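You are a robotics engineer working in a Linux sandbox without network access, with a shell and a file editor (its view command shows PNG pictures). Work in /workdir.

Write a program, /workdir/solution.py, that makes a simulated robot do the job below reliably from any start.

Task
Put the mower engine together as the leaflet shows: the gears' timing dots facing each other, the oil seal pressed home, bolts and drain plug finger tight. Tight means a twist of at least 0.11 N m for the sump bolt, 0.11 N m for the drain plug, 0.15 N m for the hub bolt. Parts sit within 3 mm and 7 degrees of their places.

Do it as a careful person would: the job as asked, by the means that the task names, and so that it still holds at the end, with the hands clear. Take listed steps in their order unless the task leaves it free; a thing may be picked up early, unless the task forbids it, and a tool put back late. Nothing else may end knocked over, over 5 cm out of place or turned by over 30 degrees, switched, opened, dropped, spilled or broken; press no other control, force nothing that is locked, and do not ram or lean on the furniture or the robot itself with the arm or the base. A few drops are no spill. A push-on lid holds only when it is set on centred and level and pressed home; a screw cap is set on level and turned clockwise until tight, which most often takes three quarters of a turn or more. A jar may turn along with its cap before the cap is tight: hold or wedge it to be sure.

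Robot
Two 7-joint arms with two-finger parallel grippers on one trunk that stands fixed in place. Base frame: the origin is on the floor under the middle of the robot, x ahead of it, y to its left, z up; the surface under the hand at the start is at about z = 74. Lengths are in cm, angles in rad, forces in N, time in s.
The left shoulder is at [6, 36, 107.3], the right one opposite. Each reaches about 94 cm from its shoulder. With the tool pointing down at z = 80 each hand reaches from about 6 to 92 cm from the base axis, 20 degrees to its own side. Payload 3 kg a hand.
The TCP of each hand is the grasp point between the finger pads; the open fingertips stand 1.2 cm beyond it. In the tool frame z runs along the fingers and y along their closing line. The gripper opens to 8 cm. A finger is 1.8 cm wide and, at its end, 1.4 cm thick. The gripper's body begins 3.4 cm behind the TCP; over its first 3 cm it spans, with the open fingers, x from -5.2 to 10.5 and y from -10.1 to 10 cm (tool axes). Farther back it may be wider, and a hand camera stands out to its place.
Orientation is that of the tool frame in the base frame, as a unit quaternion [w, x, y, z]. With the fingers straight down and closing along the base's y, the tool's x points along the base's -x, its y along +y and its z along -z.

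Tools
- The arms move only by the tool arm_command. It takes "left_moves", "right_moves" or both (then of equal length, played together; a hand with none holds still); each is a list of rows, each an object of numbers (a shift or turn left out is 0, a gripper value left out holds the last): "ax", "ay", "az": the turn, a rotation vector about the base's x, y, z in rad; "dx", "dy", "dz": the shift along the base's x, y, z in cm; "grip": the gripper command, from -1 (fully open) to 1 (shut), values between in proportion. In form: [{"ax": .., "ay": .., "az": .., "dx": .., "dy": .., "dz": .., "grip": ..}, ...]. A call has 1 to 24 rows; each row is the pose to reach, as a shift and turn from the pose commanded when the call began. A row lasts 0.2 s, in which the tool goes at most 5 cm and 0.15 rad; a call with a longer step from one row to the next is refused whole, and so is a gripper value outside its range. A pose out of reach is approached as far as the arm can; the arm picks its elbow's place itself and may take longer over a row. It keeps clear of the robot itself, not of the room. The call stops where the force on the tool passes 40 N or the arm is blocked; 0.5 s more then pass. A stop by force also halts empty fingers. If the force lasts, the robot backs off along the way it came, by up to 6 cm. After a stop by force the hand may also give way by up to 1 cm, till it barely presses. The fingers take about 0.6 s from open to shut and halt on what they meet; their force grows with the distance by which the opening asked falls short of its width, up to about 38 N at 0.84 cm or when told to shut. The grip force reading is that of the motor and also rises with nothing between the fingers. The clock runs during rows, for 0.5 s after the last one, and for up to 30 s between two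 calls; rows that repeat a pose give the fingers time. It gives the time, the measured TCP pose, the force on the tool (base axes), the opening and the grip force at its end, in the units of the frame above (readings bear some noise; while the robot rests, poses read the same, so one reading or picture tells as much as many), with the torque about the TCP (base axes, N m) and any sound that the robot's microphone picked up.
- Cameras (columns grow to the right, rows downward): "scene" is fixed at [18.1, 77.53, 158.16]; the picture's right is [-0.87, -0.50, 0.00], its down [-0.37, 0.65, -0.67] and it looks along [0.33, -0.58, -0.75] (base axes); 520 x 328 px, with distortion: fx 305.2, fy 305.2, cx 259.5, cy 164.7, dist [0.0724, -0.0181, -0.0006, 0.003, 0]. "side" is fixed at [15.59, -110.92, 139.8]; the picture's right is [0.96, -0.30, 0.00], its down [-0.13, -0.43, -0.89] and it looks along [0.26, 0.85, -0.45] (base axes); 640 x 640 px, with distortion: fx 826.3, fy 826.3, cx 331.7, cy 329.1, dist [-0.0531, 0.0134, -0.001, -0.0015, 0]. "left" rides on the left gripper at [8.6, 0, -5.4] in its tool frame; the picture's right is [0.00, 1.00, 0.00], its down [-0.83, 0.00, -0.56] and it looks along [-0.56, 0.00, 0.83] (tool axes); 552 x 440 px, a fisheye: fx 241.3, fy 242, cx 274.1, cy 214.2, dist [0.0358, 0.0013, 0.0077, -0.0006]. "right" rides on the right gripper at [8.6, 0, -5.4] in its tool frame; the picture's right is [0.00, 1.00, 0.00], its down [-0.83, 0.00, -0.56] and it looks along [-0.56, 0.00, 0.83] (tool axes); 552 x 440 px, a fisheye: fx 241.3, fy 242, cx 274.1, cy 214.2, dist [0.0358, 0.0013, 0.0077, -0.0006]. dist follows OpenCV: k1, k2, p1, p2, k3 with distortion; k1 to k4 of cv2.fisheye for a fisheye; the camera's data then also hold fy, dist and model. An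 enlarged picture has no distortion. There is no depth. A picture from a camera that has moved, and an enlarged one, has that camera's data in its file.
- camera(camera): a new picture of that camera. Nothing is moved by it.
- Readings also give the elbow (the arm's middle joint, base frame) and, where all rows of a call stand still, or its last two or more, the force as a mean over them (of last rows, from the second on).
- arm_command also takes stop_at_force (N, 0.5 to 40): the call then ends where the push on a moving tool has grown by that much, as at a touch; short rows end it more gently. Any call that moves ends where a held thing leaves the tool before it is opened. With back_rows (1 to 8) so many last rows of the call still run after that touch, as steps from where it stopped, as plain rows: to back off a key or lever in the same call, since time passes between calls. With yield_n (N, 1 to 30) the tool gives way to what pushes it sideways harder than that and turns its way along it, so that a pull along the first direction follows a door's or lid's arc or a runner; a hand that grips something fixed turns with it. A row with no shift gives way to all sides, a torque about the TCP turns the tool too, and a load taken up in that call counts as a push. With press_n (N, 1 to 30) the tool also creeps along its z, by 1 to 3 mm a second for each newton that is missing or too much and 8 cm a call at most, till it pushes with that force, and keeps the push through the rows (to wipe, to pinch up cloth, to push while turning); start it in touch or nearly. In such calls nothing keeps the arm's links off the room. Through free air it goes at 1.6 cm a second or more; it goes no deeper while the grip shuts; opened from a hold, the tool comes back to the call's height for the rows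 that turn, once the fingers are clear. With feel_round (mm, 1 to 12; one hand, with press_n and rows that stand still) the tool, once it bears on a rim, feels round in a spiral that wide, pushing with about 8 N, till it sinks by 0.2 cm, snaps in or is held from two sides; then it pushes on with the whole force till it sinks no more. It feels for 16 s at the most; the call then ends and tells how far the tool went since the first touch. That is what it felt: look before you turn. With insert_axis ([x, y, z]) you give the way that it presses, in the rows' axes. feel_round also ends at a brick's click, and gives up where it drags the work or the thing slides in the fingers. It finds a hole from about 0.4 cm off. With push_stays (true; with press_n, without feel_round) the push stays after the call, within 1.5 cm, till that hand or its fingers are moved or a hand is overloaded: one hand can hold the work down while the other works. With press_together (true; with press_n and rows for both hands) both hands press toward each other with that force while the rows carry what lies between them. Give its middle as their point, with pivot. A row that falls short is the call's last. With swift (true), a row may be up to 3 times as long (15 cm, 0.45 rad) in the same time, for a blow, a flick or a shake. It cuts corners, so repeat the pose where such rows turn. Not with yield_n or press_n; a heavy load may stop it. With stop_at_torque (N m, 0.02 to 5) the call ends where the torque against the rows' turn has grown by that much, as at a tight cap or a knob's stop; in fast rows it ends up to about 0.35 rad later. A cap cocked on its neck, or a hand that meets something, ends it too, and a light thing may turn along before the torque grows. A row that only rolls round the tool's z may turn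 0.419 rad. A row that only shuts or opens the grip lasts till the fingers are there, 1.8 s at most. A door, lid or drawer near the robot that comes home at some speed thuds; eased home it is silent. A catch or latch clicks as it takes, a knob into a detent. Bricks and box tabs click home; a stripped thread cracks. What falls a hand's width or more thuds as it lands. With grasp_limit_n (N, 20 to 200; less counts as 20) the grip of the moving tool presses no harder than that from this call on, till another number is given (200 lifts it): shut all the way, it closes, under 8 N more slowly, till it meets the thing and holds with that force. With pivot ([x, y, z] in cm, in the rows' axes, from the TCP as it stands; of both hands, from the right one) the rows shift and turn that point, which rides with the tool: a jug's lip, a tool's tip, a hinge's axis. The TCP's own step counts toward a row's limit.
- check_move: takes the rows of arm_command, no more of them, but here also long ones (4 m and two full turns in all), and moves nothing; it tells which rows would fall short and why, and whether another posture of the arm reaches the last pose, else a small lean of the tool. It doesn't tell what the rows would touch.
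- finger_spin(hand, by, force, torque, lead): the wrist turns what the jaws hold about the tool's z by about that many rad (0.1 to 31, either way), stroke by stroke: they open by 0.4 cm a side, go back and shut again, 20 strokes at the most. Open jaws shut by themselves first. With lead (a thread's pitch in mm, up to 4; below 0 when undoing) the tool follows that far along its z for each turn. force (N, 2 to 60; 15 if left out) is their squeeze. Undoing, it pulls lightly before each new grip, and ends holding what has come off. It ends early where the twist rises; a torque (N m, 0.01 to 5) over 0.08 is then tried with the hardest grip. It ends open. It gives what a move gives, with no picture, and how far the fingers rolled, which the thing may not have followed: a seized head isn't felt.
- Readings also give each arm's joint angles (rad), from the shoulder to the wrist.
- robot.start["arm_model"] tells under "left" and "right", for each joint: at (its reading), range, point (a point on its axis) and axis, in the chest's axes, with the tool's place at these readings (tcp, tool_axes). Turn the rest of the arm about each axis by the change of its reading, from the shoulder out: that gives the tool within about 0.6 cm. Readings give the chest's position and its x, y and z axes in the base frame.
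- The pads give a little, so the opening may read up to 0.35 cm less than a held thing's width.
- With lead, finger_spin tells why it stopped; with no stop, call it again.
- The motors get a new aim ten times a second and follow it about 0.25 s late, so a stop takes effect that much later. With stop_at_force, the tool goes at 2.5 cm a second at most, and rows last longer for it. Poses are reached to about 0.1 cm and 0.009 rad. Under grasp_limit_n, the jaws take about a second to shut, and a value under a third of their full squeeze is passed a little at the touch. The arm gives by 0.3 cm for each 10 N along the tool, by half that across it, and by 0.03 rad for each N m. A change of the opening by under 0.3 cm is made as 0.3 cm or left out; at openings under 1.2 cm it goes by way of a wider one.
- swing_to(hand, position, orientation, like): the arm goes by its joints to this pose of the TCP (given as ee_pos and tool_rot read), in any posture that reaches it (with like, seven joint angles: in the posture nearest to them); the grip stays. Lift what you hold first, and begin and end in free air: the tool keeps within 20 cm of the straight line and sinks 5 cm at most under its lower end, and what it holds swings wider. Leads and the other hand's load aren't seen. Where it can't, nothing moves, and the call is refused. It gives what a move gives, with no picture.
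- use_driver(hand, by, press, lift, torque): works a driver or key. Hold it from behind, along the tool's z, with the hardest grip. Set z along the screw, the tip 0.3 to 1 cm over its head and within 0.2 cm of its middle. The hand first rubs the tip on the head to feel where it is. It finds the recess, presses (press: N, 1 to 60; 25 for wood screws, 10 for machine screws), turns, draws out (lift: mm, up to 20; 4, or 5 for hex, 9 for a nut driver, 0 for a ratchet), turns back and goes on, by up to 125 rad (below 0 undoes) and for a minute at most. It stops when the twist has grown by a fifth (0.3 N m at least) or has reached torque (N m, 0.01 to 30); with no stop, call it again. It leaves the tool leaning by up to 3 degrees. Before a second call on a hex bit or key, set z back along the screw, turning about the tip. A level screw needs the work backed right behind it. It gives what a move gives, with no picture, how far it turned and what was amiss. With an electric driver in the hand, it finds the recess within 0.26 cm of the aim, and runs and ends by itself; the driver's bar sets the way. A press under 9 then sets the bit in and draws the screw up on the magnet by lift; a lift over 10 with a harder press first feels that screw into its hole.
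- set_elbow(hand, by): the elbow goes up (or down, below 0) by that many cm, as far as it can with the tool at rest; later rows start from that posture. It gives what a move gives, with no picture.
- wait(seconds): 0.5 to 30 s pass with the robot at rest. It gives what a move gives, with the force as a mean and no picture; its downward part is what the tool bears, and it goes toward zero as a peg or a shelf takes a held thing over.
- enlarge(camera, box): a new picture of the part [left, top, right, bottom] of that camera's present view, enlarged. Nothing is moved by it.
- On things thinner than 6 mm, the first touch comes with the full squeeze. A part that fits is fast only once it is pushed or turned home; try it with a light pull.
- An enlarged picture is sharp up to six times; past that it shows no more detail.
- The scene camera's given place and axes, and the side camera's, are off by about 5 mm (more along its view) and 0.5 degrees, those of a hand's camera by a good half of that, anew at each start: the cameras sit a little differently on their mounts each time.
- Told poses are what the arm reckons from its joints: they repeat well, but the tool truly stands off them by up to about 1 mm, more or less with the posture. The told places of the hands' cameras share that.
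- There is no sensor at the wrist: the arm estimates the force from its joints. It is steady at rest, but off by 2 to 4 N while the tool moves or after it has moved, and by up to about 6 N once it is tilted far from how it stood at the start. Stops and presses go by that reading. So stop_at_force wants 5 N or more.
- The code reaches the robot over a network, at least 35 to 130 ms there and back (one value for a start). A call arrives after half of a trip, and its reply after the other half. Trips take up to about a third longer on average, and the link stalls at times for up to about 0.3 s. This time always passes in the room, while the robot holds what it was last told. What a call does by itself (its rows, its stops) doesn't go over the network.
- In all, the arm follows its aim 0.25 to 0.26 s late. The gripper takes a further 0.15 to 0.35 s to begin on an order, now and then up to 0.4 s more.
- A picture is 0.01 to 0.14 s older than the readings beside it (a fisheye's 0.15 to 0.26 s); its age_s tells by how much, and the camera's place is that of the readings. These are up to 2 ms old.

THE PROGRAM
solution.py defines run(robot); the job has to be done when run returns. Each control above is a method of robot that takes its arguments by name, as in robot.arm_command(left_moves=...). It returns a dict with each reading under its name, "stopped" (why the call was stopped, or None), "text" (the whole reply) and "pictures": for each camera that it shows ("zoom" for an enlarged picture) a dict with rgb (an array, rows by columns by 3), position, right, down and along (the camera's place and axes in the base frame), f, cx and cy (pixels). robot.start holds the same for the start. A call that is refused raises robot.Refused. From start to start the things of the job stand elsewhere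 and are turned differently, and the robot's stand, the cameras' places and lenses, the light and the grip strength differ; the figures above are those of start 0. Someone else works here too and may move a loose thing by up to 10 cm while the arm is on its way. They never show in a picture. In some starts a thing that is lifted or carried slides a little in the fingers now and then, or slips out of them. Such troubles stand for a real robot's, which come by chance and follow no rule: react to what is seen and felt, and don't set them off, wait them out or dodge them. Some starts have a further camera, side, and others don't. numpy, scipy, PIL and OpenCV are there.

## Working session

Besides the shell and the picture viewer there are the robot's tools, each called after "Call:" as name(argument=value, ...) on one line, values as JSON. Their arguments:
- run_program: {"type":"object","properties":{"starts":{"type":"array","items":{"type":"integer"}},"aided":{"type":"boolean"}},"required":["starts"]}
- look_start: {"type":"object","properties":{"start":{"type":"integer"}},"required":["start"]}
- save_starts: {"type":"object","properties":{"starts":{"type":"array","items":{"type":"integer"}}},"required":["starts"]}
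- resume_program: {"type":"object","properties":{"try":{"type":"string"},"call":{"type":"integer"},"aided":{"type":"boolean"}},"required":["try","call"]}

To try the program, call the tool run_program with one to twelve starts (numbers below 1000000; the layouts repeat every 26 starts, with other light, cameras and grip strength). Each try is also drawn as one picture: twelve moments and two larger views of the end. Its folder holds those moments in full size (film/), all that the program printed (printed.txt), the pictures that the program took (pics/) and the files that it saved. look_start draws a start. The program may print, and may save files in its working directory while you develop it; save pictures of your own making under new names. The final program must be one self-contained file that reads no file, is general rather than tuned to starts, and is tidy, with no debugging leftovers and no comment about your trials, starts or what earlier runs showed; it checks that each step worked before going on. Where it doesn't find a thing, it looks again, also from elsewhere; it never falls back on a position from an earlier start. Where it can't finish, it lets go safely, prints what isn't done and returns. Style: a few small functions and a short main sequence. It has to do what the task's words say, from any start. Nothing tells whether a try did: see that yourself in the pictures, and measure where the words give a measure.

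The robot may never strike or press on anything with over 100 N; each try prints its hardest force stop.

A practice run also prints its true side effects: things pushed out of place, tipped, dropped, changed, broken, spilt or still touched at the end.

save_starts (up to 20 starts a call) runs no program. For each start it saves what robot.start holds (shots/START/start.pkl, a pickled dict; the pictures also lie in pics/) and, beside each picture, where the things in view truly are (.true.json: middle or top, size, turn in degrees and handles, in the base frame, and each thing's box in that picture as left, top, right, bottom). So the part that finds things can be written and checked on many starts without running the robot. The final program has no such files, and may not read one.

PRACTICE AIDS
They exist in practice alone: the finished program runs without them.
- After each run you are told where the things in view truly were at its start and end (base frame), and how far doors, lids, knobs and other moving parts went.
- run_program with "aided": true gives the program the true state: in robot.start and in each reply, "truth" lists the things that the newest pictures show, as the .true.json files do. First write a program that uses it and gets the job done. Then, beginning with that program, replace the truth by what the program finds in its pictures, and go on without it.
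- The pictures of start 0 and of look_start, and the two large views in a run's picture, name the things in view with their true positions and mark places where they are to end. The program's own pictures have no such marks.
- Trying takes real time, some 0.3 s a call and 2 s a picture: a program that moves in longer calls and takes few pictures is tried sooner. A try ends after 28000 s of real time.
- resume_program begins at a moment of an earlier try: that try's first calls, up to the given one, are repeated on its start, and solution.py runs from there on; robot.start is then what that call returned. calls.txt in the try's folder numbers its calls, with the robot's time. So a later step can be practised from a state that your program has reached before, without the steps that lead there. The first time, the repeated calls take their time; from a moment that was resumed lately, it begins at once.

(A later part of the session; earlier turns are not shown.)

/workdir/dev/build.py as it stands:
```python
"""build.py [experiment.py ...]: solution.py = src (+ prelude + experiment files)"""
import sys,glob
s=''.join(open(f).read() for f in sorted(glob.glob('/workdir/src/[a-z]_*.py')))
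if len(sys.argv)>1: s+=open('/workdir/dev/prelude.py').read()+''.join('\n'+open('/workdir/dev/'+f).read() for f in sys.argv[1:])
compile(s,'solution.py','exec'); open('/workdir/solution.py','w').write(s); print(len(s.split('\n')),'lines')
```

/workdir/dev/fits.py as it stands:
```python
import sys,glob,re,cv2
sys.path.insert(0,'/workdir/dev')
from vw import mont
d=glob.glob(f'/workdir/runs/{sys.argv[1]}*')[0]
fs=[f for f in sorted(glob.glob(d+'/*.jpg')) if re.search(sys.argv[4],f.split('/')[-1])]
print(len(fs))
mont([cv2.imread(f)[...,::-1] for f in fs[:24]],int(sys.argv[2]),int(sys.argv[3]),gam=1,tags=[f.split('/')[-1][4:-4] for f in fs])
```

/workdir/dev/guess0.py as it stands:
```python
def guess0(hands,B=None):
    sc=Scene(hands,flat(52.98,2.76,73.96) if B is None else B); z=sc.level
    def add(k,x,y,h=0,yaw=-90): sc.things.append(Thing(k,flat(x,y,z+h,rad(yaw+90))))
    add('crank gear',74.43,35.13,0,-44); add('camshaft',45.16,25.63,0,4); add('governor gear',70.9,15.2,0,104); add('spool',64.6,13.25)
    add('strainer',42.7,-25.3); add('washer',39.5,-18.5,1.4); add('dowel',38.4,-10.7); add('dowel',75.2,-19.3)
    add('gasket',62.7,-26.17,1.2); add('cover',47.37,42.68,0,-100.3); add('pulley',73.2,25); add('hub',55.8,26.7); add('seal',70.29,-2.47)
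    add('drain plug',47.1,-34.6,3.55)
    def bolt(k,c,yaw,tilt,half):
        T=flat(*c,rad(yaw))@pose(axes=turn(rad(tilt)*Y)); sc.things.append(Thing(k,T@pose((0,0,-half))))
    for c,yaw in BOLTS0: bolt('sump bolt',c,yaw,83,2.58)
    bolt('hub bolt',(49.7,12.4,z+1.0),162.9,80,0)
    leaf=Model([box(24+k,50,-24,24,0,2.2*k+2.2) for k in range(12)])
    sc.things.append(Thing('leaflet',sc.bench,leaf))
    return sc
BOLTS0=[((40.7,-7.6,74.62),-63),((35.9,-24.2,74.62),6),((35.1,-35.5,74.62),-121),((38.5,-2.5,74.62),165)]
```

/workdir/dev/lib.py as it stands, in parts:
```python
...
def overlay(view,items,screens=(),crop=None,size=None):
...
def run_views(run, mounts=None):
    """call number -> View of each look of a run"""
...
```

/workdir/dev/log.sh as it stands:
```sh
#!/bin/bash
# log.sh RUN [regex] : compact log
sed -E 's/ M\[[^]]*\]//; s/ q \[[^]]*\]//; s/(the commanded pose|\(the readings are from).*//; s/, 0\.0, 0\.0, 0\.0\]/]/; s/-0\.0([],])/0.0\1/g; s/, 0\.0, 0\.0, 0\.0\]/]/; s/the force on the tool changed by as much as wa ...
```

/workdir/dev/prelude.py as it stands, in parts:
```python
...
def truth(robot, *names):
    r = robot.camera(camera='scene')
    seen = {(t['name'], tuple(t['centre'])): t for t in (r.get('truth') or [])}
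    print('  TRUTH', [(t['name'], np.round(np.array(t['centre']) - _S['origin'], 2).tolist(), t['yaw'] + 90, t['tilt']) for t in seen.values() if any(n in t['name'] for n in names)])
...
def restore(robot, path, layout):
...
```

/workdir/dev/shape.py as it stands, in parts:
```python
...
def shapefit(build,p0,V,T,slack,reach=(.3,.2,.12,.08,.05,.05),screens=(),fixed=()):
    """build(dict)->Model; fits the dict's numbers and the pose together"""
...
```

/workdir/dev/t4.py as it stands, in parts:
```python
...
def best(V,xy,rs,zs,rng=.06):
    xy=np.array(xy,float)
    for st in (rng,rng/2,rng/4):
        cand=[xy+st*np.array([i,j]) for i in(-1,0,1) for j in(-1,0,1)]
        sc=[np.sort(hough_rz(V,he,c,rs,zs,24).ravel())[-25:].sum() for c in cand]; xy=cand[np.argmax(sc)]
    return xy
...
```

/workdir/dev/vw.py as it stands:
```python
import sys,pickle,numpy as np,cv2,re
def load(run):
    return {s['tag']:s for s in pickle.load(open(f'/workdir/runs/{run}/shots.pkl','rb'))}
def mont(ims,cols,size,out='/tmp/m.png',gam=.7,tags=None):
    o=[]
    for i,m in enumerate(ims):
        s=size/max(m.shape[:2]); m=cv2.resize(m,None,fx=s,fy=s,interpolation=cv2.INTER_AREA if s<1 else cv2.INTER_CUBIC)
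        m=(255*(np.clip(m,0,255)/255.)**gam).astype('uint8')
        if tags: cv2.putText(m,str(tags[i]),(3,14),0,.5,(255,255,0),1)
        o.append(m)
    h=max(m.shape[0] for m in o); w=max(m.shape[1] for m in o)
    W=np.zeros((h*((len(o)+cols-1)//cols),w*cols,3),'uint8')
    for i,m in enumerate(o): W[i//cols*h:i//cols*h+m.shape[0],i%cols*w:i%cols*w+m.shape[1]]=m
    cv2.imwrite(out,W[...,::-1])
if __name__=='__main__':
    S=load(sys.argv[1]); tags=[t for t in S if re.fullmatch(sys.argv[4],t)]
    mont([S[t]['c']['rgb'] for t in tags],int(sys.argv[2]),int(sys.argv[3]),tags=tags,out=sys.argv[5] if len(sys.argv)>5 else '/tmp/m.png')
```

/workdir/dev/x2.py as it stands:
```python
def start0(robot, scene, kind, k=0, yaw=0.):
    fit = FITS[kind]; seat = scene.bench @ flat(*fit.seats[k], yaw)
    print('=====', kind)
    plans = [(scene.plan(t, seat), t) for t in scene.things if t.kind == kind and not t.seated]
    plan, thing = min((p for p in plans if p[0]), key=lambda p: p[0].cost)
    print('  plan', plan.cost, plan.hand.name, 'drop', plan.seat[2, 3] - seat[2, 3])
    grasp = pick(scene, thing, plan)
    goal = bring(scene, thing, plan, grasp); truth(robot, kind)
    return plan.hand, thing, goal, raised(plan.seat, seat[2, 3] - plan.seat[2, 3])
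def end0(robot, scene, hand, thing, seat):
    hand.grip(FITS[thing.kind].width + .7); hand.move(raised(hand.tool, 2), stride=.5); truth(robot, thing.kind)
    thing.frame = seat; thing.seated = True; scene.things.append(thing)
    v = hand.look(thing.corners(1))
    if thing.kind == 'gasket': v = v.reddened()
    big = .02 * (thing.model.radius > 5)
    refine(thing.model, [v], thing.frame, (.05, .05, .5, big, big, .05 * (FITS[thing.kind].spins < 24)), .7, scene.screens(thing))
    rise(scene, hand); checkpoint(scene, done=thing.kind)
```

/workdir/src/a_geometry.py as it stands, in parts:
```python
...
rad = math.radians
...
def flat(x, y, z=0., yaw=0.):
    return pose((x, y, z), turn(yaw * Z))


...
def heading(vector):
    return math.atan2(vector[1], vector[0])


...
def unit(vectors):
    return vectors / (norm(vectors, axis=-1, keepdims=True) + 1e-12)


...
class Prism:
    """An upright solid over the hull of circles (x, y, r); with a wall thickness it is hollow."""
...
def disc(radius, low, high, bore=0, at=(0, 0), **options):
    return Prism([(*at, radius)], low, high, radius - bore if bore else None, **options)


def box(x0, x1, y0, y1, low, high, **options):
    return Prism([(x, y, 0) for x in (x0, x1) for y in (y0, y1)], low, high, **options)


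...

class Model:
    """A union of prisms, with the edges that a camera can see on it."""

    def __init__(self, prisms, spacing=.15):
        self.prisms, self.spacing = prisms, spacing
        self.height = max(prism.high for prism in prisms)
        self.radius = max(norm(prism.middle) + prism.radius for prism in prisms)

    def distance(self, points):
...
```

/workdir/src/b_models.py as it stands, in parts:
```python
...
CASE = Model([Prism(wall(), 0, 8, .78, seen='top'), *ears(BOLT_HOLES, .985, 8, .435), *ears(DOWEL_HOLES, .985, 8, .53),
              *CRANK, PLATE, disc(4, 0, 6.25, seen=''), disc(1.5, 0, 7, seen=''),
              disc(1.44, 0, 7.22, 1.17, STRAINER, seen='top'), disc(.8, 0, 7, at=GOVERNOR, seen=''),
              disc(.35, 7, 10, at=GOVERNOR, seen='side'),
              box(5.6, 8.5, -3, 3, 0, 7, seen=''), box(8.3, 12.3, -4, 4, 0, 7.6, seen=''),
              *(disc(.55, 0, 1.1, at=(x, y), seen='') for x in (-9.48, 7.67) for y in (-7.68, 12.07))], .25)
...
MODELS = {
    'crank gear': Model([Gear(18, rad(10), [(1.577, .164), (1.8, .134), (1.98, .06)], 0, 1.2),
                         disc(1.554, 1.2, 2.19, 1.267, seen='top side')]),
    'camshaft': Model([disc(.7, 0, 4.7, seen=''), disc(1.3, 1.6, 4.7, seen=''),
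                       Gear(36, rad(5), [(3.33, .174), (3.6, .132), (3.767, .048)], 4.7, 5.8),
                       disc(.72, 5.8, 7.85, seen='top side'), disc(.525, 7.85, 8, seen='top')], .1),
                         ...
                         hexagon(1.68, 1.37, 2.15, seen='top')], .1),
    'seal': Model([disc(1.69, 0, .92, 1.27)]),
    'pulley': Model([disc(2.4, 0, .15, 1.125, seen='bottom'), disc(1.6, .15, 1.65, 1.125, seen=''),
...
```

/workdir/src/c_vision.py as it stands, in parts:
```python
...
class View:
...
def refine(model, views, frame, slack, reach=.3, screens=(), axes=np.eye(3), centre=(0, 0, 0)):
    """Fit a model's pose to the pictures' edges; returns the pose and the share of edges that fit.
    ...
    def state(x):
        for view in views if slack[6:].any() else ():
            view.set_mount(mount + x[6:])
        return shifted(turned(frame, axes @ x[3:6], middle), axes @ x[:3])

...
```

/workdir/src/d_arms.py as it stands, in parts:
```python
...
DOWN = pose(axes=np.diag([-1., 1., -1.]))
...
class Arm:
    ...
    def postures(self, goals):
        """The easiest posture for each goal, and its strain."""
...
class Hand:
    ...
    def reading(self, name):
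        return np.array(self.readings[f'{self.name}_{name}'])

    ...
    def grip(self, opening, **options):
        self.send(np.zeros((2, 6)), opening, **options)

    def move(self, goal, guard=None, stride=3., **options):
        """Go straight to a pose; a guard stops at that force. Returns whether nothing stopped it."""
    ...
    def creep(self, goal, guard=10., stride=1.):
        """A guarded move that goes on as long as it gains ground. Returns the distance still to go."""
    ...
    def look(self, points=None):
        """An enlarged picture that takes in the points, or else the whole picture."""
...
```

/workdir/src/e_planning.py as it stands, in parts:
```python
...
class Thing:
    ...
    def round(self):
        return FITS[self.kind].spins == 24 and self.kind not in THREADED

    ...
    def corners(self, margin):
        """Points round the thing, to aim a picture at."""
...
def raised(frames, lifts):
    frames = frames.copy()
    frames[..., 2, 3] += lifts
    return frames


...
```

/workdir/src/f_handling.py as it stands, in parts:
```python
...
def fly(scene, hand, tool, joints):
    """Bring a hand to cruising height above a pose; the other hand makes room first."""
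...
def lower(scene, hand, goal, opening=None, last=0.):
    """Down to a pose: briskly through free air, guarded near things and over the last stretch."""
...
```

Call:
resume_program(try="026_start0", call=621, aided=true)

```text
start 0: the program ran to its end; ended at 1078 s after 16 calls; force stops 0; side effects: none; picture: runs/029_start0/film.png
truly, at the start (base frame, cm): crank gear middle [74.5, 35.2, 75.1], turned -44.0 degrees; camshaft middle [45.2, 25.7, 78.0], turned 4.0 degrees; governor gear middle [70.9, 15.2, 75.1], turned 104.0 degrees; governor spool middle [64.6, 13.3, 74.7], turned 79.0 degrees; oil strainer middle [42.7, -25.3, 75.5], turned -86.0 degrees; thrust washer middle [39.5, -18.5, 75.5], turned -90.0 degrees; dowel pin middle [75.2, -19.3, 75.2], turned -74.0 degrees; dowel pin middle [38.4, -10.7, 75.2], turned 82.0 degrees; sump gasket middle [61.1, -23.8, 75.3], turned -90.0 degrees; sump cover middle [46.2, 45.4, 76.6], turned -100.0 degrees; drive pulley middle [73.2, 25.0, 74.9], turned 44.0 degrees; drive hub middle [55.9, 26.7, 75.6], turned -152.0 degrees; oil seal middle [70.3, -2.4, 74.4], turned -92.0 degrees; sump bolt middle [35.9, -24.2, 74.6], turned -108.0 degrees; sump bolt middle [35.1, -35.5, 74.6], turned -31.0 degrees; sump bolt middle [40.7, -7.6, 74.7], turned 27.0 degrees
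truly, at the end (base frame, cm): dowel pin middle [51.1, -3.5, 82.0], turned -12.0 degrees; sump gasket middle [51.3, 5.2, 82.1], turned -90.0 degrees; sump cover middle [51.4, 5.2, 84.8], turned -90.0 degrees; drive pulley middle [73.2, 25.0, 74.9], turned 44.0 degrees; drive hub middle [55.9, 26.7, 75.6], turned -152.0 degrees; oil seal middle [70.3, -2.4, 74.4], turned -93.0 degrees; sump bolt middle [45.0, -2.1, 83.6], turned -153.0 degrees; sump bolt middle [57.3, -2.0, 83.6], turned -144.0 degrees; sump bolt middle [40.7, -7.6, 74.7], turned 27.0 degrees; sump bolt middle [38.6, -2.5, 74.6], turned -85.0 degrees; drain plug middle [50.0, 8.6, 85.9], turned -56.0 degrees; hub bolt middle [48.1, 12.9, 75.5], turned 19.0 degrees; leaflet middle [89.2, 3.4, 87.3], turned -93.0 degrees; pinion gear middle [40.5, 67.5, 74.7], turned -90.0 degrees; bronze washer middle [40.5, 75.0, 75.5], turned -90.0 degrees; pinion cap middle [49.5, 63.5, 74.4], turned -90.0 degrees
 12.5] side 165 tilt 15.2 F[0.6, 0.7, 0.2] M[-0.01, 0.18, -0.12] o7.97 g0.1
  fit_0625_001_seal share 0.76 at [17.256 -5.197 -0.051] yaw 0.0 axis [0. 0. 1.] moved [-0.043  0.026 -0.051] turned [0. 0. 0.]
   626 t1061 arm_c r 3x[-0.04, 0.03, -1.49, 0.0, 0.0, 0.0]  -> [17.29, -5.2, 10.98] side 165 tilt 15.2 F[1.2, 0.9, 0.2] M[0.1, 0.16, 0.02] o7.97 g0.1
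   627 t1065 arm_c r 9x[0.0, 0.0, -6.06, 0.0, 0.0, 0.0] {'stop_at_force': 10.0} -> [17.25, -5.23, 4.97] side 165 tilt 15.2 F[-0.5, 0.1, 0.2] M[-0.07, 0.01, -0.15] o7.97 g0.0
  fit_0628_002_seal share 0.78 at [17.258 -5.205 -0.073] yaw 0.0 axis [0. 0. 1.] moved [-0.027 -0.008 -0.021] turned [0. 0. 0.]
   629 t1066 arm_c r 2x[0.0, 0.0, 0.0, 0.0, 0.0, 0.0] g4.3  -> [17.25, -5.24, 4.97] side 165 tilt 15.2 F[-0.6, 0.2, 0.1] M[-0.08, 0.01, -0.15] o4.27 g0.1
   630 t1069 arm_c r 10x[0.0, -0.01, -3.52, 0.0, 0.0, 0.0] {'stop_at_force': 10.0} -> [17.32, -5.24, 1.43] side 165 tilt 15.2 F[-0.5, 0.4, 1.4] M[-0.07, -0.06, 0.03] o4.27 g0.0
   631 t1070 arm_c r 2x[0.0, 0.0, 0.0, 0.0, 0.0, 0.0] g2.8 {'grasp_limit_n': 200} -> [17.32, -5.23, 1.46] side 165 tilt 15.2 F[-0.4, 0.7, 1.4] M[-0.03, -0.07, 0.02] o2.69 g3.4
   632 t1073 arm_c r 12x[0.0, 0.0, 9.54, 0.0, 0.0, 0.0]  -> [17.28, -5.22, 10.99] side 165 tilt 15.2 F[0.9, 1.1, -0.2] M[-0.11, 0.22, -0.02] o2.83 g0.0
   633 t1074 swing r   -> [12.59, -2.04, 14.37] side -175 tilt 14.2 F[1.0, 0.5, -1.1] M[-0.01, 0.25, -0.1] o2.83 g0.2 dq 0.01 q [0.501, 0.817, 0.035, 1.286, 0.08, 1.264, 0.401]
   634 t1075 swing r   -> [6.73, -0.17, 21.57] side -155 tilt 14.1 F[-0.2, 0.9, -0.1] M[-0.08, 0.16, -0.07] o2.83 g0.1 dq 0.01 q [0.595, 0.607, 0.021, 1.452, 0.026, 1.326, 0.162]
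   635 t1077 swing r   -> [0.02, 0.08, 21.54] side -135 tilt 14.9 F[1.7, 0.7, 0.9] M[0.04, 0.32, -0.17] o2.83 g0.1 dq 0.02 q [0.681, 0.45, 0.021, 1.703, -0.038, 1.246, -0.072]
   636 t1078 arm_c r 4x[0.0, 0.0, -1.02, 0.0, 0.0, 0.0] {'stop_at_force': 10.0} -> [0.07, 0.06, 20.5] side -135 tilt 15.1 F[1.0, -0.3, 1.1] M[0.15, 0.02, 0.02] o2.83 g0.0
  fit_0637_003_seal share 0.27 at [-0.049  0.165 19.118] yaw 59.9 axis [-0.004  0.002  1.   ] moved [-0.034 -0.028  0.051] turned [0. 0. 0.]
  fit_0637_004_seal share 0.27 at [ 0.002  0.214 19.08 ] yaw 59.9 axis [-0.012 -0.018  1.   ] moved [0.017 0.02  0.013] turned [ 1.111 -0.475  0.008]
  fit_0637_005_seal share 0.30 at [-0.577 -0.621 18.731] yaw 60.1 axis [0.127 0.14  0.982] moved [-0.013 -0.052  0.038] turned [-1.887  1.438 -0.015]
TROUBLE the seal is not seen in the hand
```

```bash
cd /workdir && python3 dev/fits.py 029 3 600 '_00[123]_'; dev/log.sh 026 '^   63[0-9]'; python3 - <<'E'
import cv2,glob
f=sorted(glob.glob('/workdir/runs/026*/film/*')); print(f[-4:])
E
```

```text
3
   630 t1072 arm_c r 2x[0.0, 0.0, 0.0] g0.0 {'grasp_limit_n': 20} -> [17.32, -5.23, 1.55] side 165 tilt 15.1 F[-0.4, 0.5, 2.6] o1.61 g17.7
['/workdir/runs/026_start0/film/08_959s.png', '/workdir/runs/026_start0/film/09_986s.png', '/workdir/runs/026_start0/film/10_1044s.png', '/workdir/runs/026_start0/film/11_1072s.png']
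```

View /tmp/m.png

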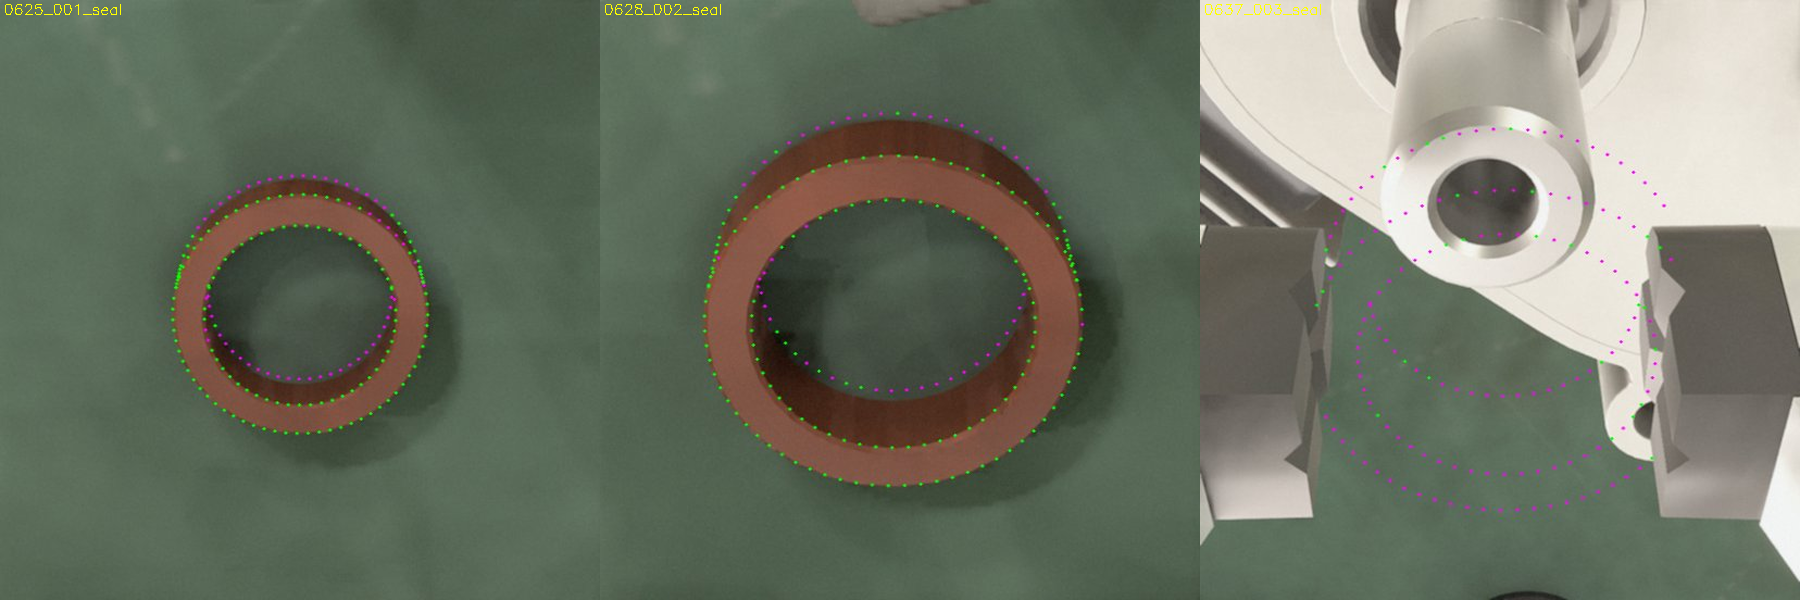

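```bash
cd /workdir && cat > dev/x7.py <<'E'
def run(robot):
    robot, scene, _ = restore(robot, '/workdir/runs/026_start0/state_0621.pkl', 0)
    thing = next(t for t in scene.things if t.kind == 'seal'); hand = scene.hands[1]
    tool = flat(70.27, -2.45, scene.level + 1.3, rad(165 + 180)) @ DOWN
    fly(scene, hand, tool, hand.arm.postures(tool[None])[0][0]); lower(scene, hand, tool, 4.3)
    for opening in (2.9, 2.6, 2.3, 1.9):
        hand.grip(opening); hand.look(thing.corners(1))
        hand.move(raised(tool, 1.), stride=.15); hand.look(thing.corners(1)); truth(robot, 'seal')
        hand.move(raised(tool, 5.), stride=1); truth(robot, 'seal')
        hand.creep(tool); hand.grip(4.3)
E
python3 dev/build.py guess0.py x2.py x5.py x6.py x7.py
```

```text
1303 lines
```

Call:
resume_program(try="026_start0", call=621, aided=true)

```text
start 0: the program crashed; ended at 1063 s after 5 calls; force stops 0; side effects: none; picture: runs/030_start0/film.png
truly, at the start (base frame, cm): crank gear middle [74.5, 35.2, 75.1], turned -44.0 degrees; camshaft middle [45.2, 25.7, 78.0], turned 4.0 degrees; governor gear middle [70.9, 15.2, 75.1], turned 104.0 degrees; governor spool middle [64.6, 13.3, 74.7], turned 79.0 degrees; oil strainer middle [42.7, -25.3, 75.5], turned -86.0 degrees; thrust washer middle [39.5, -18.5, 75.5], turned -90.0 degrees; dowel pin middle [75.2, -19.3, 75.2], turned -74.0 degrees; dowel pin middle [38.4, -10.7, 75.2], turned 82.0 degrees; sump gasket middle [61.1, -23.8, 75.3], turned -90.0 degrees; sump cover middle [46.2, 45.4, 76.6], turned -100.0 degrees; drive pulley middle [73.2, 25.0, 74.9], turned 44.0 degrees; drive hub middle [55.9, 26.7, 75.6], turned -152.0 degrees; oil seal middle [70.3, -2.4, 74.4], turned -92.0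 degrees; sump bolt middle [35.9, -24.2, 74.6], turned -108.0 degrees; sump bolt middle [35.1, -35.5, 74.6], turned -31.0 degrees; sump bolt middle [40.7, -7.6, 74.7], turned 27.0 degrees
truly, at the end (base frame, cm): sump gasket middle [51.3, 5.2, 82.1], turned -90.0 degrees; sump cover middle [51.4, 5.2, 84.8], turned -90.0 degrees; drive pulley middle [73.2, 25.0, 74.9], turned 44.0 degrees; drive hub middle [55.9, 26.7, 75.6], turned -152.0 degrees; oil seal middle [70.3, -2.4, 74.4], turned -92.0 degrees; sump bolt middle [45.0, -2.1, 83.6], turned -153.0 degrees; sump bolt middle [57.3, -2.0, 83.6], turned -144.0 degrees; sump bolt middle [40.7, -7.6, 74.7], turned 27.0 degrees; sump bolt middle [38.6, -2.5, 74.6], turned -85.0 degrees; drain plug middle [50.0, 8.6, 85.9], turned -56.0 degrees; hub bolt middle [48.1, 12.9, 75.5], turned 19.0 degrees; leaflet middle [89.2, 3.4, 87.3], turned -93.0 degrees; pinion gear middle [40.5, 67.5, 74.7], turned -90.0 degrees; bronze washer middle [40.5, 75.0, 75.5], turned -90.0 degrees; pinion cap middle [49.5, 63.5, 74.4], turned -90.0 degrees
   622 t1054 wait r  {'seconds': 0.5} -> [-2.83, 6.02, 33.68] side -128 tilt 0.3 F[1.2, 0.4, 1.2] M[0.07, 0.26, -0.16] o2.88 g0.0
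   623 t1056 swing r   -> [17.33, -5.2, 33.97] side 165 tilt 0.3 F[0.2, 1.9, 0.4] M[-0.1, 0.26, -0.01] o2.88 g0.1 dq 0.59 q [0.492, 0.597, -0.016, 1.187, 0.007, 1.363, 0.738]
   624 t1058 arm_c r 8x[0.0, 0.0, -23.0, 0.0, 0.0, 0.0] g4.3  -> [17.26, -5.17, 10.97] side 165 tilt 0.0 F[0.9, -0.1, 0.2] M[0.05, 0.27, -0.17] o4.27 g0.0
   625 t1062 arm_c r 12x[0.0, 0.0, -9.7, 0.0, 0.0, 0.0] {'stop_at_force': 10.0} -> [17.28, -5.18, 2.68] side 165 tilt 0.1 F[3.0, 0.3, 1.1] M[0.0, 0.46, -0.1] o4.27 g0.2 stopped in row 10 (right hand): the force on the tool changed by as much as was asked; the commanded pose now lies on the row's line, as far along as the tool got
   626 t1063 arm_c r 4x[0.0, -0.02, -1.38, -0.0, -0.0, 0.0] {'stop_at_force': 10.0} -> [17.26, -5.16, 2.62] side 165 tilt 0.4 F[1.2, 0.2, 2.0] M[0.05, 0.24, -0.03] o4.27 g0.0 stopped in row 2 (right hand): the force on the tool changed by as much as was asked; the commanded pose now lies on the row's line, as far along as the tool got
Traceback (most recent call last):
  File "solution.py", line 1297, in run
    fly(scene, hand, tool, hand.arm.postures(tool[None])[0][0]); lower(scene, hand, tool, 4.3)
                                                                 ~~~~~^^^^^^^^^^^^^^^^^^^^^^^^
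  File "solution.py", line 981, in lower
    raise Trouble('the hand met something on its way down')
<run_path>.Trouble: the hand met something on its way down
```

```bash
cd /workdir && cat > dev/x7.py <<'E'
def run(robot):
    robot, scene, _ = restore(robot, '/workdir/runs/026_start0/state_0621.pkl', 0)
    thing = next(t for t in scene.things if t.kind == 'seal'); thing.frame[:2, 3] = 70.27, -2.45
    plan = scene.plan(thing, scene.bench @ flat(0, 0, 14.1)); hand = plan.hand; tool = thing.frame @ plan.grasp
    fly(scene, hand, tool, plan.fetch_joints); lower(scene, hand, tool, 4.3)
    for opening in (2.9, 2.6, 2.3, 1.9):
        hand.grip(opening); hand.look(thing.corners(1))
        hand.move(raised(tool, 1.), stride=.15); hand.look(thing.corners(1)); truth(robot, 'seal')
        hand.move(raised(tool, 5.), stride=1); truth(robot, 'seal')
        if hand.reading('grasp_force') < .5: hand.grip(4.3)
        hand.creep(tool); hand.grip(4.3)
E
python3 dev/build.py guess0.py x2.py x5.py x6.py x7.py
```

```text
1304 lines
```

Call:
resume_program(try="026_start0", call=621, aided=true)

```text
start 0: the program ran to its end; ended at 1108 s after 42 calls; force stops 0; side effects: none; picture: runs/031_start0/film.png
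truly, at the start (base frame, cm): crank gear middle [74.5, 35.2, 75.1], turned -44.0 degrees; camshaft middle [45.2, 25.7, 78.0], turned 4.0 degrees; governor gear middle [70.9, 15.2, 75.1], turned 104.0 degrees; governor spool middle [64.6, 13.3, 74.7], turned 79.0 degrees; oil strainer middle [42.7, -25.3, 75.5], turned -86.0 degrees; thrust washer middle [39.5, -18.5, 75.5], turned -90.0 degrees; dowel pin middle [75.2, -19.3, 75.2], turned -74.0 degrees; dowel pin middle [38.4, -10.7, 75.2], turned 82.0 degrees; sump gasket middle [61.1, -23.8, 75.3], turned -90.0 degrees; sump cover middle [46.2, 45.4, 76.6], turned -100.0 degrees; drive pulley middle [73.2, 25.0, 74.9], turned 44.0 degrees; drive hub middle [55.9, 26.7, 75.6], turned -152.0 degrees; oil seal middle [70.3, -2.4, 74.4], turned -92.0 degrees; sump bolt middle [35.9, -24.2, 74.6], turned -108.0 degrees; sump bolt middle [35.1, -35.5, 74.6], turned -31.0 degrees; sump bolt middle [40.7, -7.6, 74.7], turned 27.0 degrees
truly, at the end (base frame, cm): sump gasket middle [51.3, 5.2, 82.1], turned -90.0 degrees; sump cover middle [51.4, 5.2, 84.8], turned -90.0 degrees; drive pulley middle [73.2, 25.0, 74.9], turned 44.0 degrees; drive hub middle [55.9, 26.7, 75.6], turned -152.0 degrees; oil seal middle [70.2, -2.4, 74.4], turned -92.0 degrees; sump bolt middle [45.0, -2.1, 83.6], turned -153.0 degrees; sump bolt middle [57.3, -2.0, 83.6], turned -144.0 degrees; sump bolt middle [40.7, -7.6, 74.7], turned 27.0 degrees; sump bolt middle [38.6, -2.5, 74.6], turned -85.0 degrees; drain plug middle [50.0, 8.6, 85.9], turned -56.0 degrees; hub bolt middle [48.1, 12.9, 75.5], turned 19.0 degrees; leaflet middle [89.2, 3.4, 87.3], turned -93.0 degrees; pinion gear middle [40.5, 67.5, 74.7], turned -90.0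 degrees; bronze washer middle [40.5, 75.0, 75.5], turned -90.0 degrees; pinion cap middle [49.5, 63.5, 74.4], turned -90.0 degrees
g0.0
  TRUTH [('oil seal', [17.31, -5.25, 0.32], -2.0, 0)]
   641 t1082 arm_c r 6x[0.0, 0.0, 4.0, 0.0, 0.0, 0.0]  -> [17.29, -5.2, 6.54] side 165 tilt 15.0 F[-1.4, 1.1, -0.3] M[-0.06, -0.21, -0.2] o2.59 g0.2
  TRUTH [('oil seal', [17.31, -5.25, 0.32], -2.0, 0)]
   643 t1083 arm_c r 2x[0.0, 0.0, 0.0, 0.0, 0.0, 0.0] g4.3  -> [17.29, -5.2, 6.53] side 165 tilt 15.0 F[-1.4, 1.1, -0.2] M[-0.06, -0.22, -0.21] o4.27 g0.0
   644 t1086 arm_c r 7x[0.0, 0.0, -5.0, 0.0, 0.0, 0.0] {'stop_at_force': 10.0} -> [17.33, -5.25, 1.53] side 165 tilt 15.0 F[-0.5, -0.1, 0.3] M[0.06, 0.08, 0.0] o4.27 g0.0
   645 t1087 arm_c r 2x[0.0, 0.0, 0.0, 0.0, 0.0, 0.0] g4.3  -> [17.34, -5.25, 1.54] side 165 tilt 15.0 F[-0.5, -0.3, 0.4] M[0.09, 0.09, 0.01] o4.27 g0.0
   646 t1089 arm_c r 2x[0.0, 0.0, 0.0, 0.0, 0.0, 0.0] g2.3  -> [17.34, -5.24, 1.58] side 165 tilt 15.0 F[-0.2, 0.1, 1.3] M[0.15, -0.07, 0.12] o2.33 g1.7
   648 t1091 arm_c r 9x[0.0, 0.0, 1.0, 0.0, 0.0, 0.0]  -> [17.34, -5.23, 2.51] side 165 tilt 15.0 F[-0.2, 0.6, 1.0] M[0.0, 0.05, -0.05] o2.33 g1.5
  TRUTH [('oil seal', [17.31, -5.15, 1.32], -2.0, 0)]
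   651 t1093 arm_c r 6x[0.0, 0.0, 4.0, 0.0, 0.0, 0.0]  -> [17.29, -5.23, 6.46] side 165 tilt 15.2 F[0.1, 0.4, -0.2] M[0.07, 0.06, -0.08] o2.33 g2.1
  TRUTH [('oil seal', [17.21, -5.15, 5.22], -2.0, 0)]
   653 t1096 arm_c r 7x[0.0, 0.0, -5.0, 0.0, 0.0, 0.0] {'stop_at_force': 10.0} -> [17.32, -5.22, 1.53] side 165 tilt 15.0 F[0.4, 0.8, 1.5] M[-0.05, 0.17, -0.13] o2.33 g2.1
   654 t1097 arm_c r 2x[0.0, 0.0, 0.0, 0.0, 0.0, 0.0] g4.3  -> [17.31, -5.22, 1.53] side 165 tilt 15.0 F[0.3, 0.7, 1.5] M[-0.06, 0.18, -0.13] o4.32 g0.0
   655 t1099 arm_c r 2x[0.0, 0.0, 0.0, 0.0, 0.0, 0.0] g1.9  -> [17.31, -5.19, 1.61] side 165 tilt 15.0 F[2.0, 0.3, 3.1] M[0.0, 0.17, 0.04] o1.87 g6.5
   657 t1101 arm_c r 9x[0.0, 0.0, 1.0, 0.0, 0.0, 0.0]  -> [17.27, -5.18, 2.47] side 165 tilt 15.0 F[0.2, -0.1, 0.1] M[0.06, 0.07, -0.11] o1.87 g5.9
  TRUTH [('oil seal', [17.21, -5.15, 1.22], -2.0, 0)]
   660 t1103 arm_c r 6x[0.0, 0.0, 4.0, 0.0, 0.0, 0.0]  -> [17.27, -5.17, 6.51] side 165 tilt 15.0 F[-0.3, 0.5, 0.6] M[-0.03, 0.05, -0.01] o1.87 g5.6
  TRUTH [('oil seal', [17.21, -5.15, 5.32], -2.0, 0)]
   662 t1106 arm_c r 7x[0.0, 0.0, -5.0, 0.0, 0.0, 0.0] {'stop_at_force': 10.0} -> [17.31, -5.2, 1.59] side 165 tilt 15.2 F[-0.6, -1.2, 3.6] M[0.07, 0.27, 0.05] o1.87 g6.6
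   663 t1108 arm_c r 2x[0.0, 0.0, 0.0, 0.0, 0.0, 0.0] g4.3  -> [17.31, -5.19, 1.48] side 165 tilt 15.0 F[0.4, -0.3, -0.1] M[0.02, 0.34, 0.0] o4.27 g0.0
```

```bash
cd /workdir && dev/log.sh 031 . 170 | sed -n 5,17p; cd dev; python3 - <<'E'
from lib import *
V=run_views('031'); print(list(V))
mont([v.rgb for v in V.values()],4,420,tags=[str(k) for k in V])
E
```

```text
   626 t1066 arm_c r 2x[0.0, 0.0, 0.0] g2.9  -> [17.28, -5.23, 1.55] side 165 tilt 15.0 F[-0.6, 0.8, 0.8] o2.88 g0.4
   628 t1069 arm_c r 9x[0.0, 0.0, 1.0]  -> [17.3, -5.23, 2.44] side 165 tilt 15.0 F[-0.7, 1.2, 0.3] o2.88 g0.0
  TRUTH [('oil seal', [17.31, -5.25, 0.32], -3.0, 0)]
   631 t1071 arm_c r 6x[0.0, 0.0, 4.0]  -> [17.25, -5.22, 6.48] side 165 tilt 15.0 F[0.4, -0.3, 1.0] o2.88 g0.3
  TRUTH [('oil seal', [17.31, -5.25, 0.32], -3.0, 0)]
   633 t1072 arm_c r 2x[0.0, 0.0, 0.0] g4.3  -> [17.25, -5.22, 6.48] side 165 tilt 15.2 F[0.4, -0.3, 0.7] o4.27 g0.1
   634 t1075 arm_c r 7x[0.0, 0.0, -5.0] {'saf': 10.0} -> [17.31, -5.21, 1.51] side 165 tilt 15.2 F[1.0, 0.3, 0.2] o4.27 g0.1
   635 t1076 arm_c r 2x[0.0, 0.0, 0.0] g4.3  -> [17.31, -5.21, 1.52] side 165 tilt 15.0 F[1.1, 0.4, 0.5] o4.27 g0.1
   636 t1077 arm_c r 2x[0.0, 0.0, 0.0] g2.6  -> [17.31, -5.2, 1.55] side 165 tilt 15.0 F[1.7, 0.6, 1.2] o2.64 g1.9
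   638 t1080 arm_c r 9x[0.0, 0.0, 1.0]  -> [17.29, -5.24, 2.51] side 165 tilt 15.0 F[0.1, 0.4, -0.8] o2.59 g0.0
  TRUTH [('oil seal', [17.31, -5.25, 0.32], -2.0, 0)]
   641 t1082 arm_c r 6x[0.0, 0.0, 4.0]  -> [17.29, -5.2, 6.54] side 165 tilt 15.0 F[-1.4, 1.1, -0.3] o2.59 g0.2
  TRUTH [('oil seal', [17.31, -5.25, 0.32], -2.0, 0)]
[627, 629, 637, 639, 647, 649, 656, 658]
```

View /tmp/m.png

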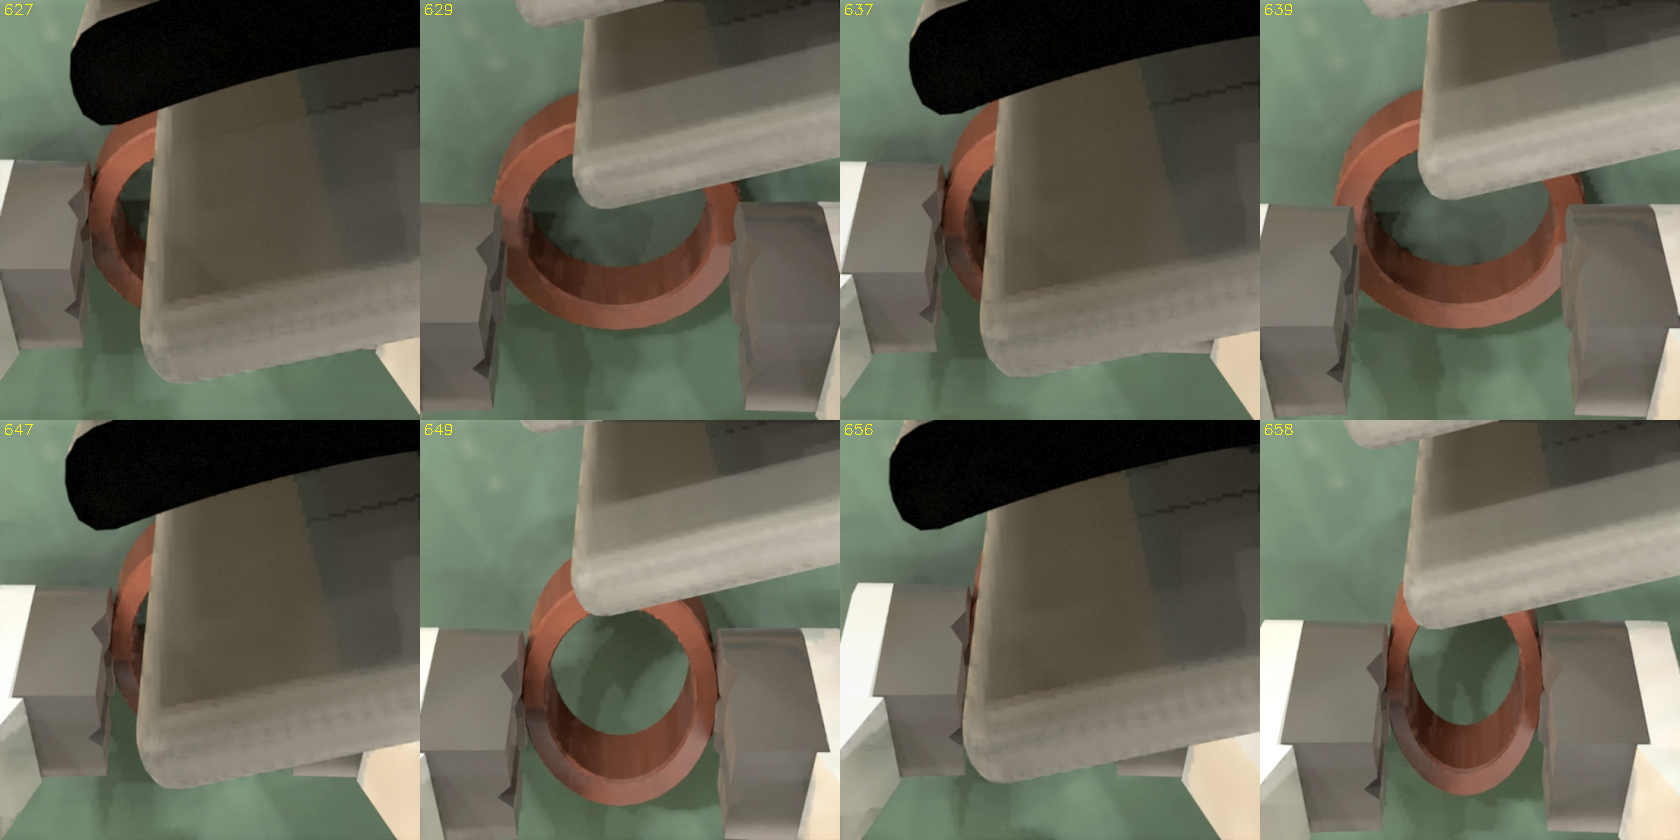

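```bash
cd /workdir
python3 - <<'E'
p='src/a_geometry.py'; s=open(p).read()
s=s.replace('''class Model:''','''def oval(length, width, way, low, high, wall):
    """A ring with half axes length and width, the long one along a level way."""
    steps = np.linspace(-1, 1, 9) * (length - width ** 2 / length)
    radii = width * np.sqrt(1 - steps ** 2 / (length ** 2 - width ** 2))
    return Prism(np.c_[np.outer(steps, unit(way[:2])), radii], low, high, wall)


class Model:''')
open(p,'w').write(s)
E
cd dev; cat > q6.py <<'E'
from shape import *
V=run_views('031'); W=run_views('029'); st=state('026',621); B=st['bench']; ims=[]
def ring(p): return Model([disc(p['r'],0,p['h'],p['b'])],.1)
p,T=shapefit(ring,dict(r=1.69,h=.85,b=1.27),[W[625],W[628]],B@flat(17.27,-5.2,0),(.1,.1,.1,0,0,0),screens=[(CASE,B)]); ims.append(overlay(W[628],[(ring(p),T)]))
fin=(Model([box(8.3,12.6,-4.3,4.3,0,7.7)]),B)
for k,w in ((649,1.2),(658,.97)):
    v=V[k]; way=v.tool[:3,0]
    def build(p): return Model([oval(p['a'],p['w'],way,0,.8,p['t'])],.1)
    T=B@flat(17.27,-5.2,1.)
    p,T=shapefit(build,dict(a=3.3-w,w=w,t=.35),[v],T,(.1,.1,.1,0,0,0),screens=[fin],reach=(.3,.3,.2,.2,.12,.08,.05,.05)); ims.append(overlay(v,[(build(p),T)],[fin])); print(v.tool[:3,3])
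mont(ims,3,600)
E
python3 q6.py
```

```text
{'r': 1.693, 'h': 0.753, 'b': 1.277} weak: [] [70.261 -2.454 74.146] yaw 0.00 axis [0. 0. 1.]
{'a': 1.945, 'w': 1.266, 't': 0.003} weak: [] [70.204 -2.47  74.827] yaw 0.00 axis [0. 0. 1.]
[70.33 -2.48 76.59]
{'a': 2.396, 'w': 1.152, 't': 0.45} weak: ['a', 'w'] [70.29  -2.424 74.959] yaw 0.00 axis [0. 0. 1.]
[70.26 -2.43 76.55]
```

View /tmp/m.png

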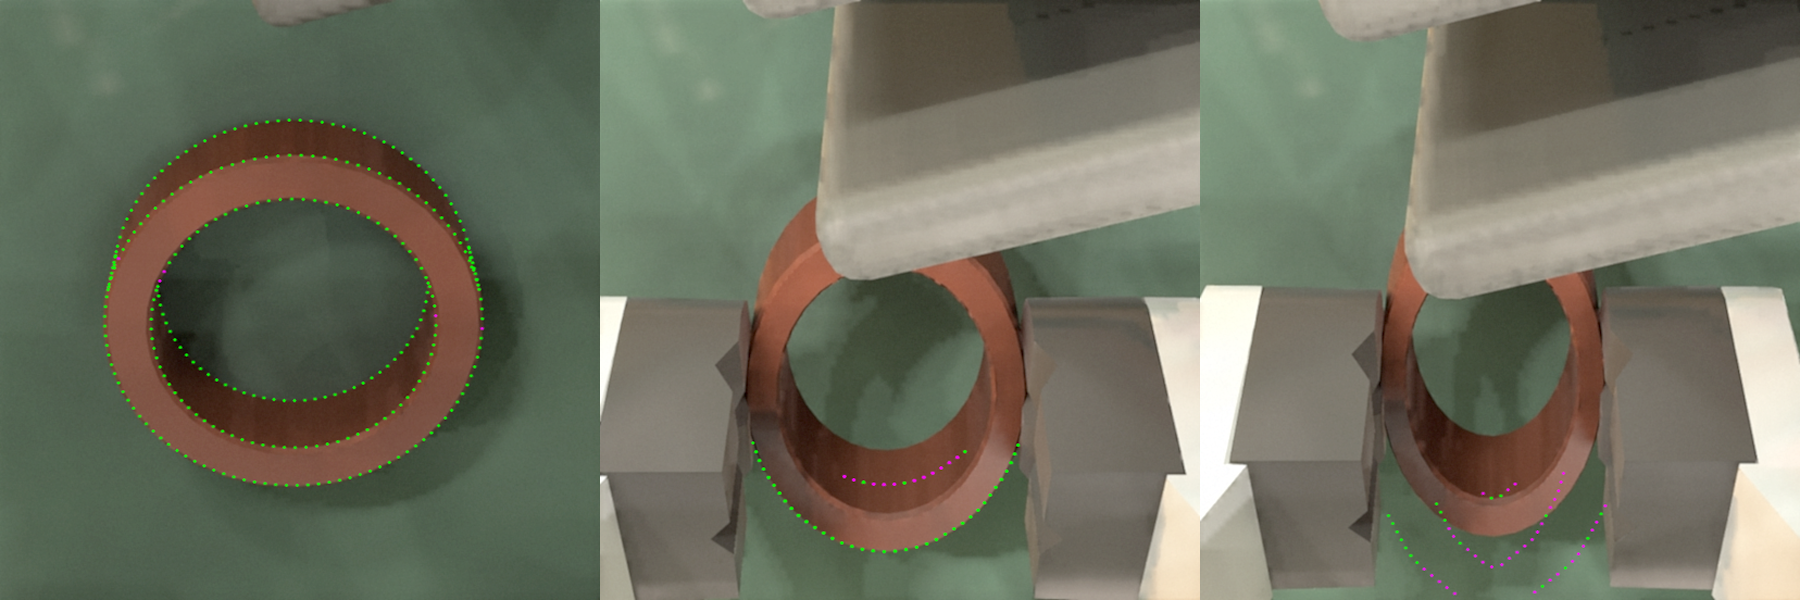

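```bash
cd /workdir && python3 - <<'E'
p='src/a_geometry.py'; s=open(p).read()
a=s.index('def oval('); b=s.index('class Model:'); s=s[:a]+s[b:]
open(p,'w').write(s)
p='src/b_models.py'; s=open(p).read()
s=s.replace("disc(1.69, 0, .92, 1.27)","disc(1.69, 0, .76, 1.275)")
open(p,'w').write(s)
E
cd dev; cat > q6.py <<'E'
from shape import *
V=run_views('031'); st=state('026',621); B=st['bench']; ims=[]; M=MODELS['seal']
for k in (649,658):
    v=V[k]; o={649:2.33,658:1.87}[k]; best=[]
    for sy in (o/3.38,(o+.1)/3.38,(o+.2)/3.38):
      for sx in (1,1.05,1.1,1.15,1.2,1.25):
        T=B@flat(17.27,-5.2,1.,heading(v.tool[:3,0]))@np.diag([sx,sy,1,1])
        T,s=refine(M,[v],T,(.1,.1,.1,0,0,0),.2); best.append((s,sx,round(sy*3.38,2),T))
    best.sort(key=lambda b:-b[0]); print([(round(b[0],2),b[1],b[2],(b[3][:3,3]-B[:3,3]).round(2).tolist()) for b in best[:4]])
    ims.append(overlay(v,[(M,best[0][3])]))
mont(ims,2,600)
E
python3 q6.py
```

```text
[(np.float64(0.86), 1, 2.33, [17.16, -5.21, 1.08]), (np.float64(0.84), 1, 2.43, [17.31, -5.25, 0.91]), (np.float64(0.76), 1.05, 2.43, [17.3, -5.25, 0.86]), (np.float64(0.73), 1.05, 2.33, [17.22, -5.23, 0.96])]
[(np.float64(0.78), 1, 1.97, [17.24, -5.19, 0.85]), (np.float64(0.77), 1, 1.87, [17.07, -5.14, 1.04]), (np.float64(0.76), 1.05, 1.97, [17.21, -5.18, 0.81]), (np.float64(0.71), 1.05, 1.87, [17.11, -5.16, 0.93])]
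```

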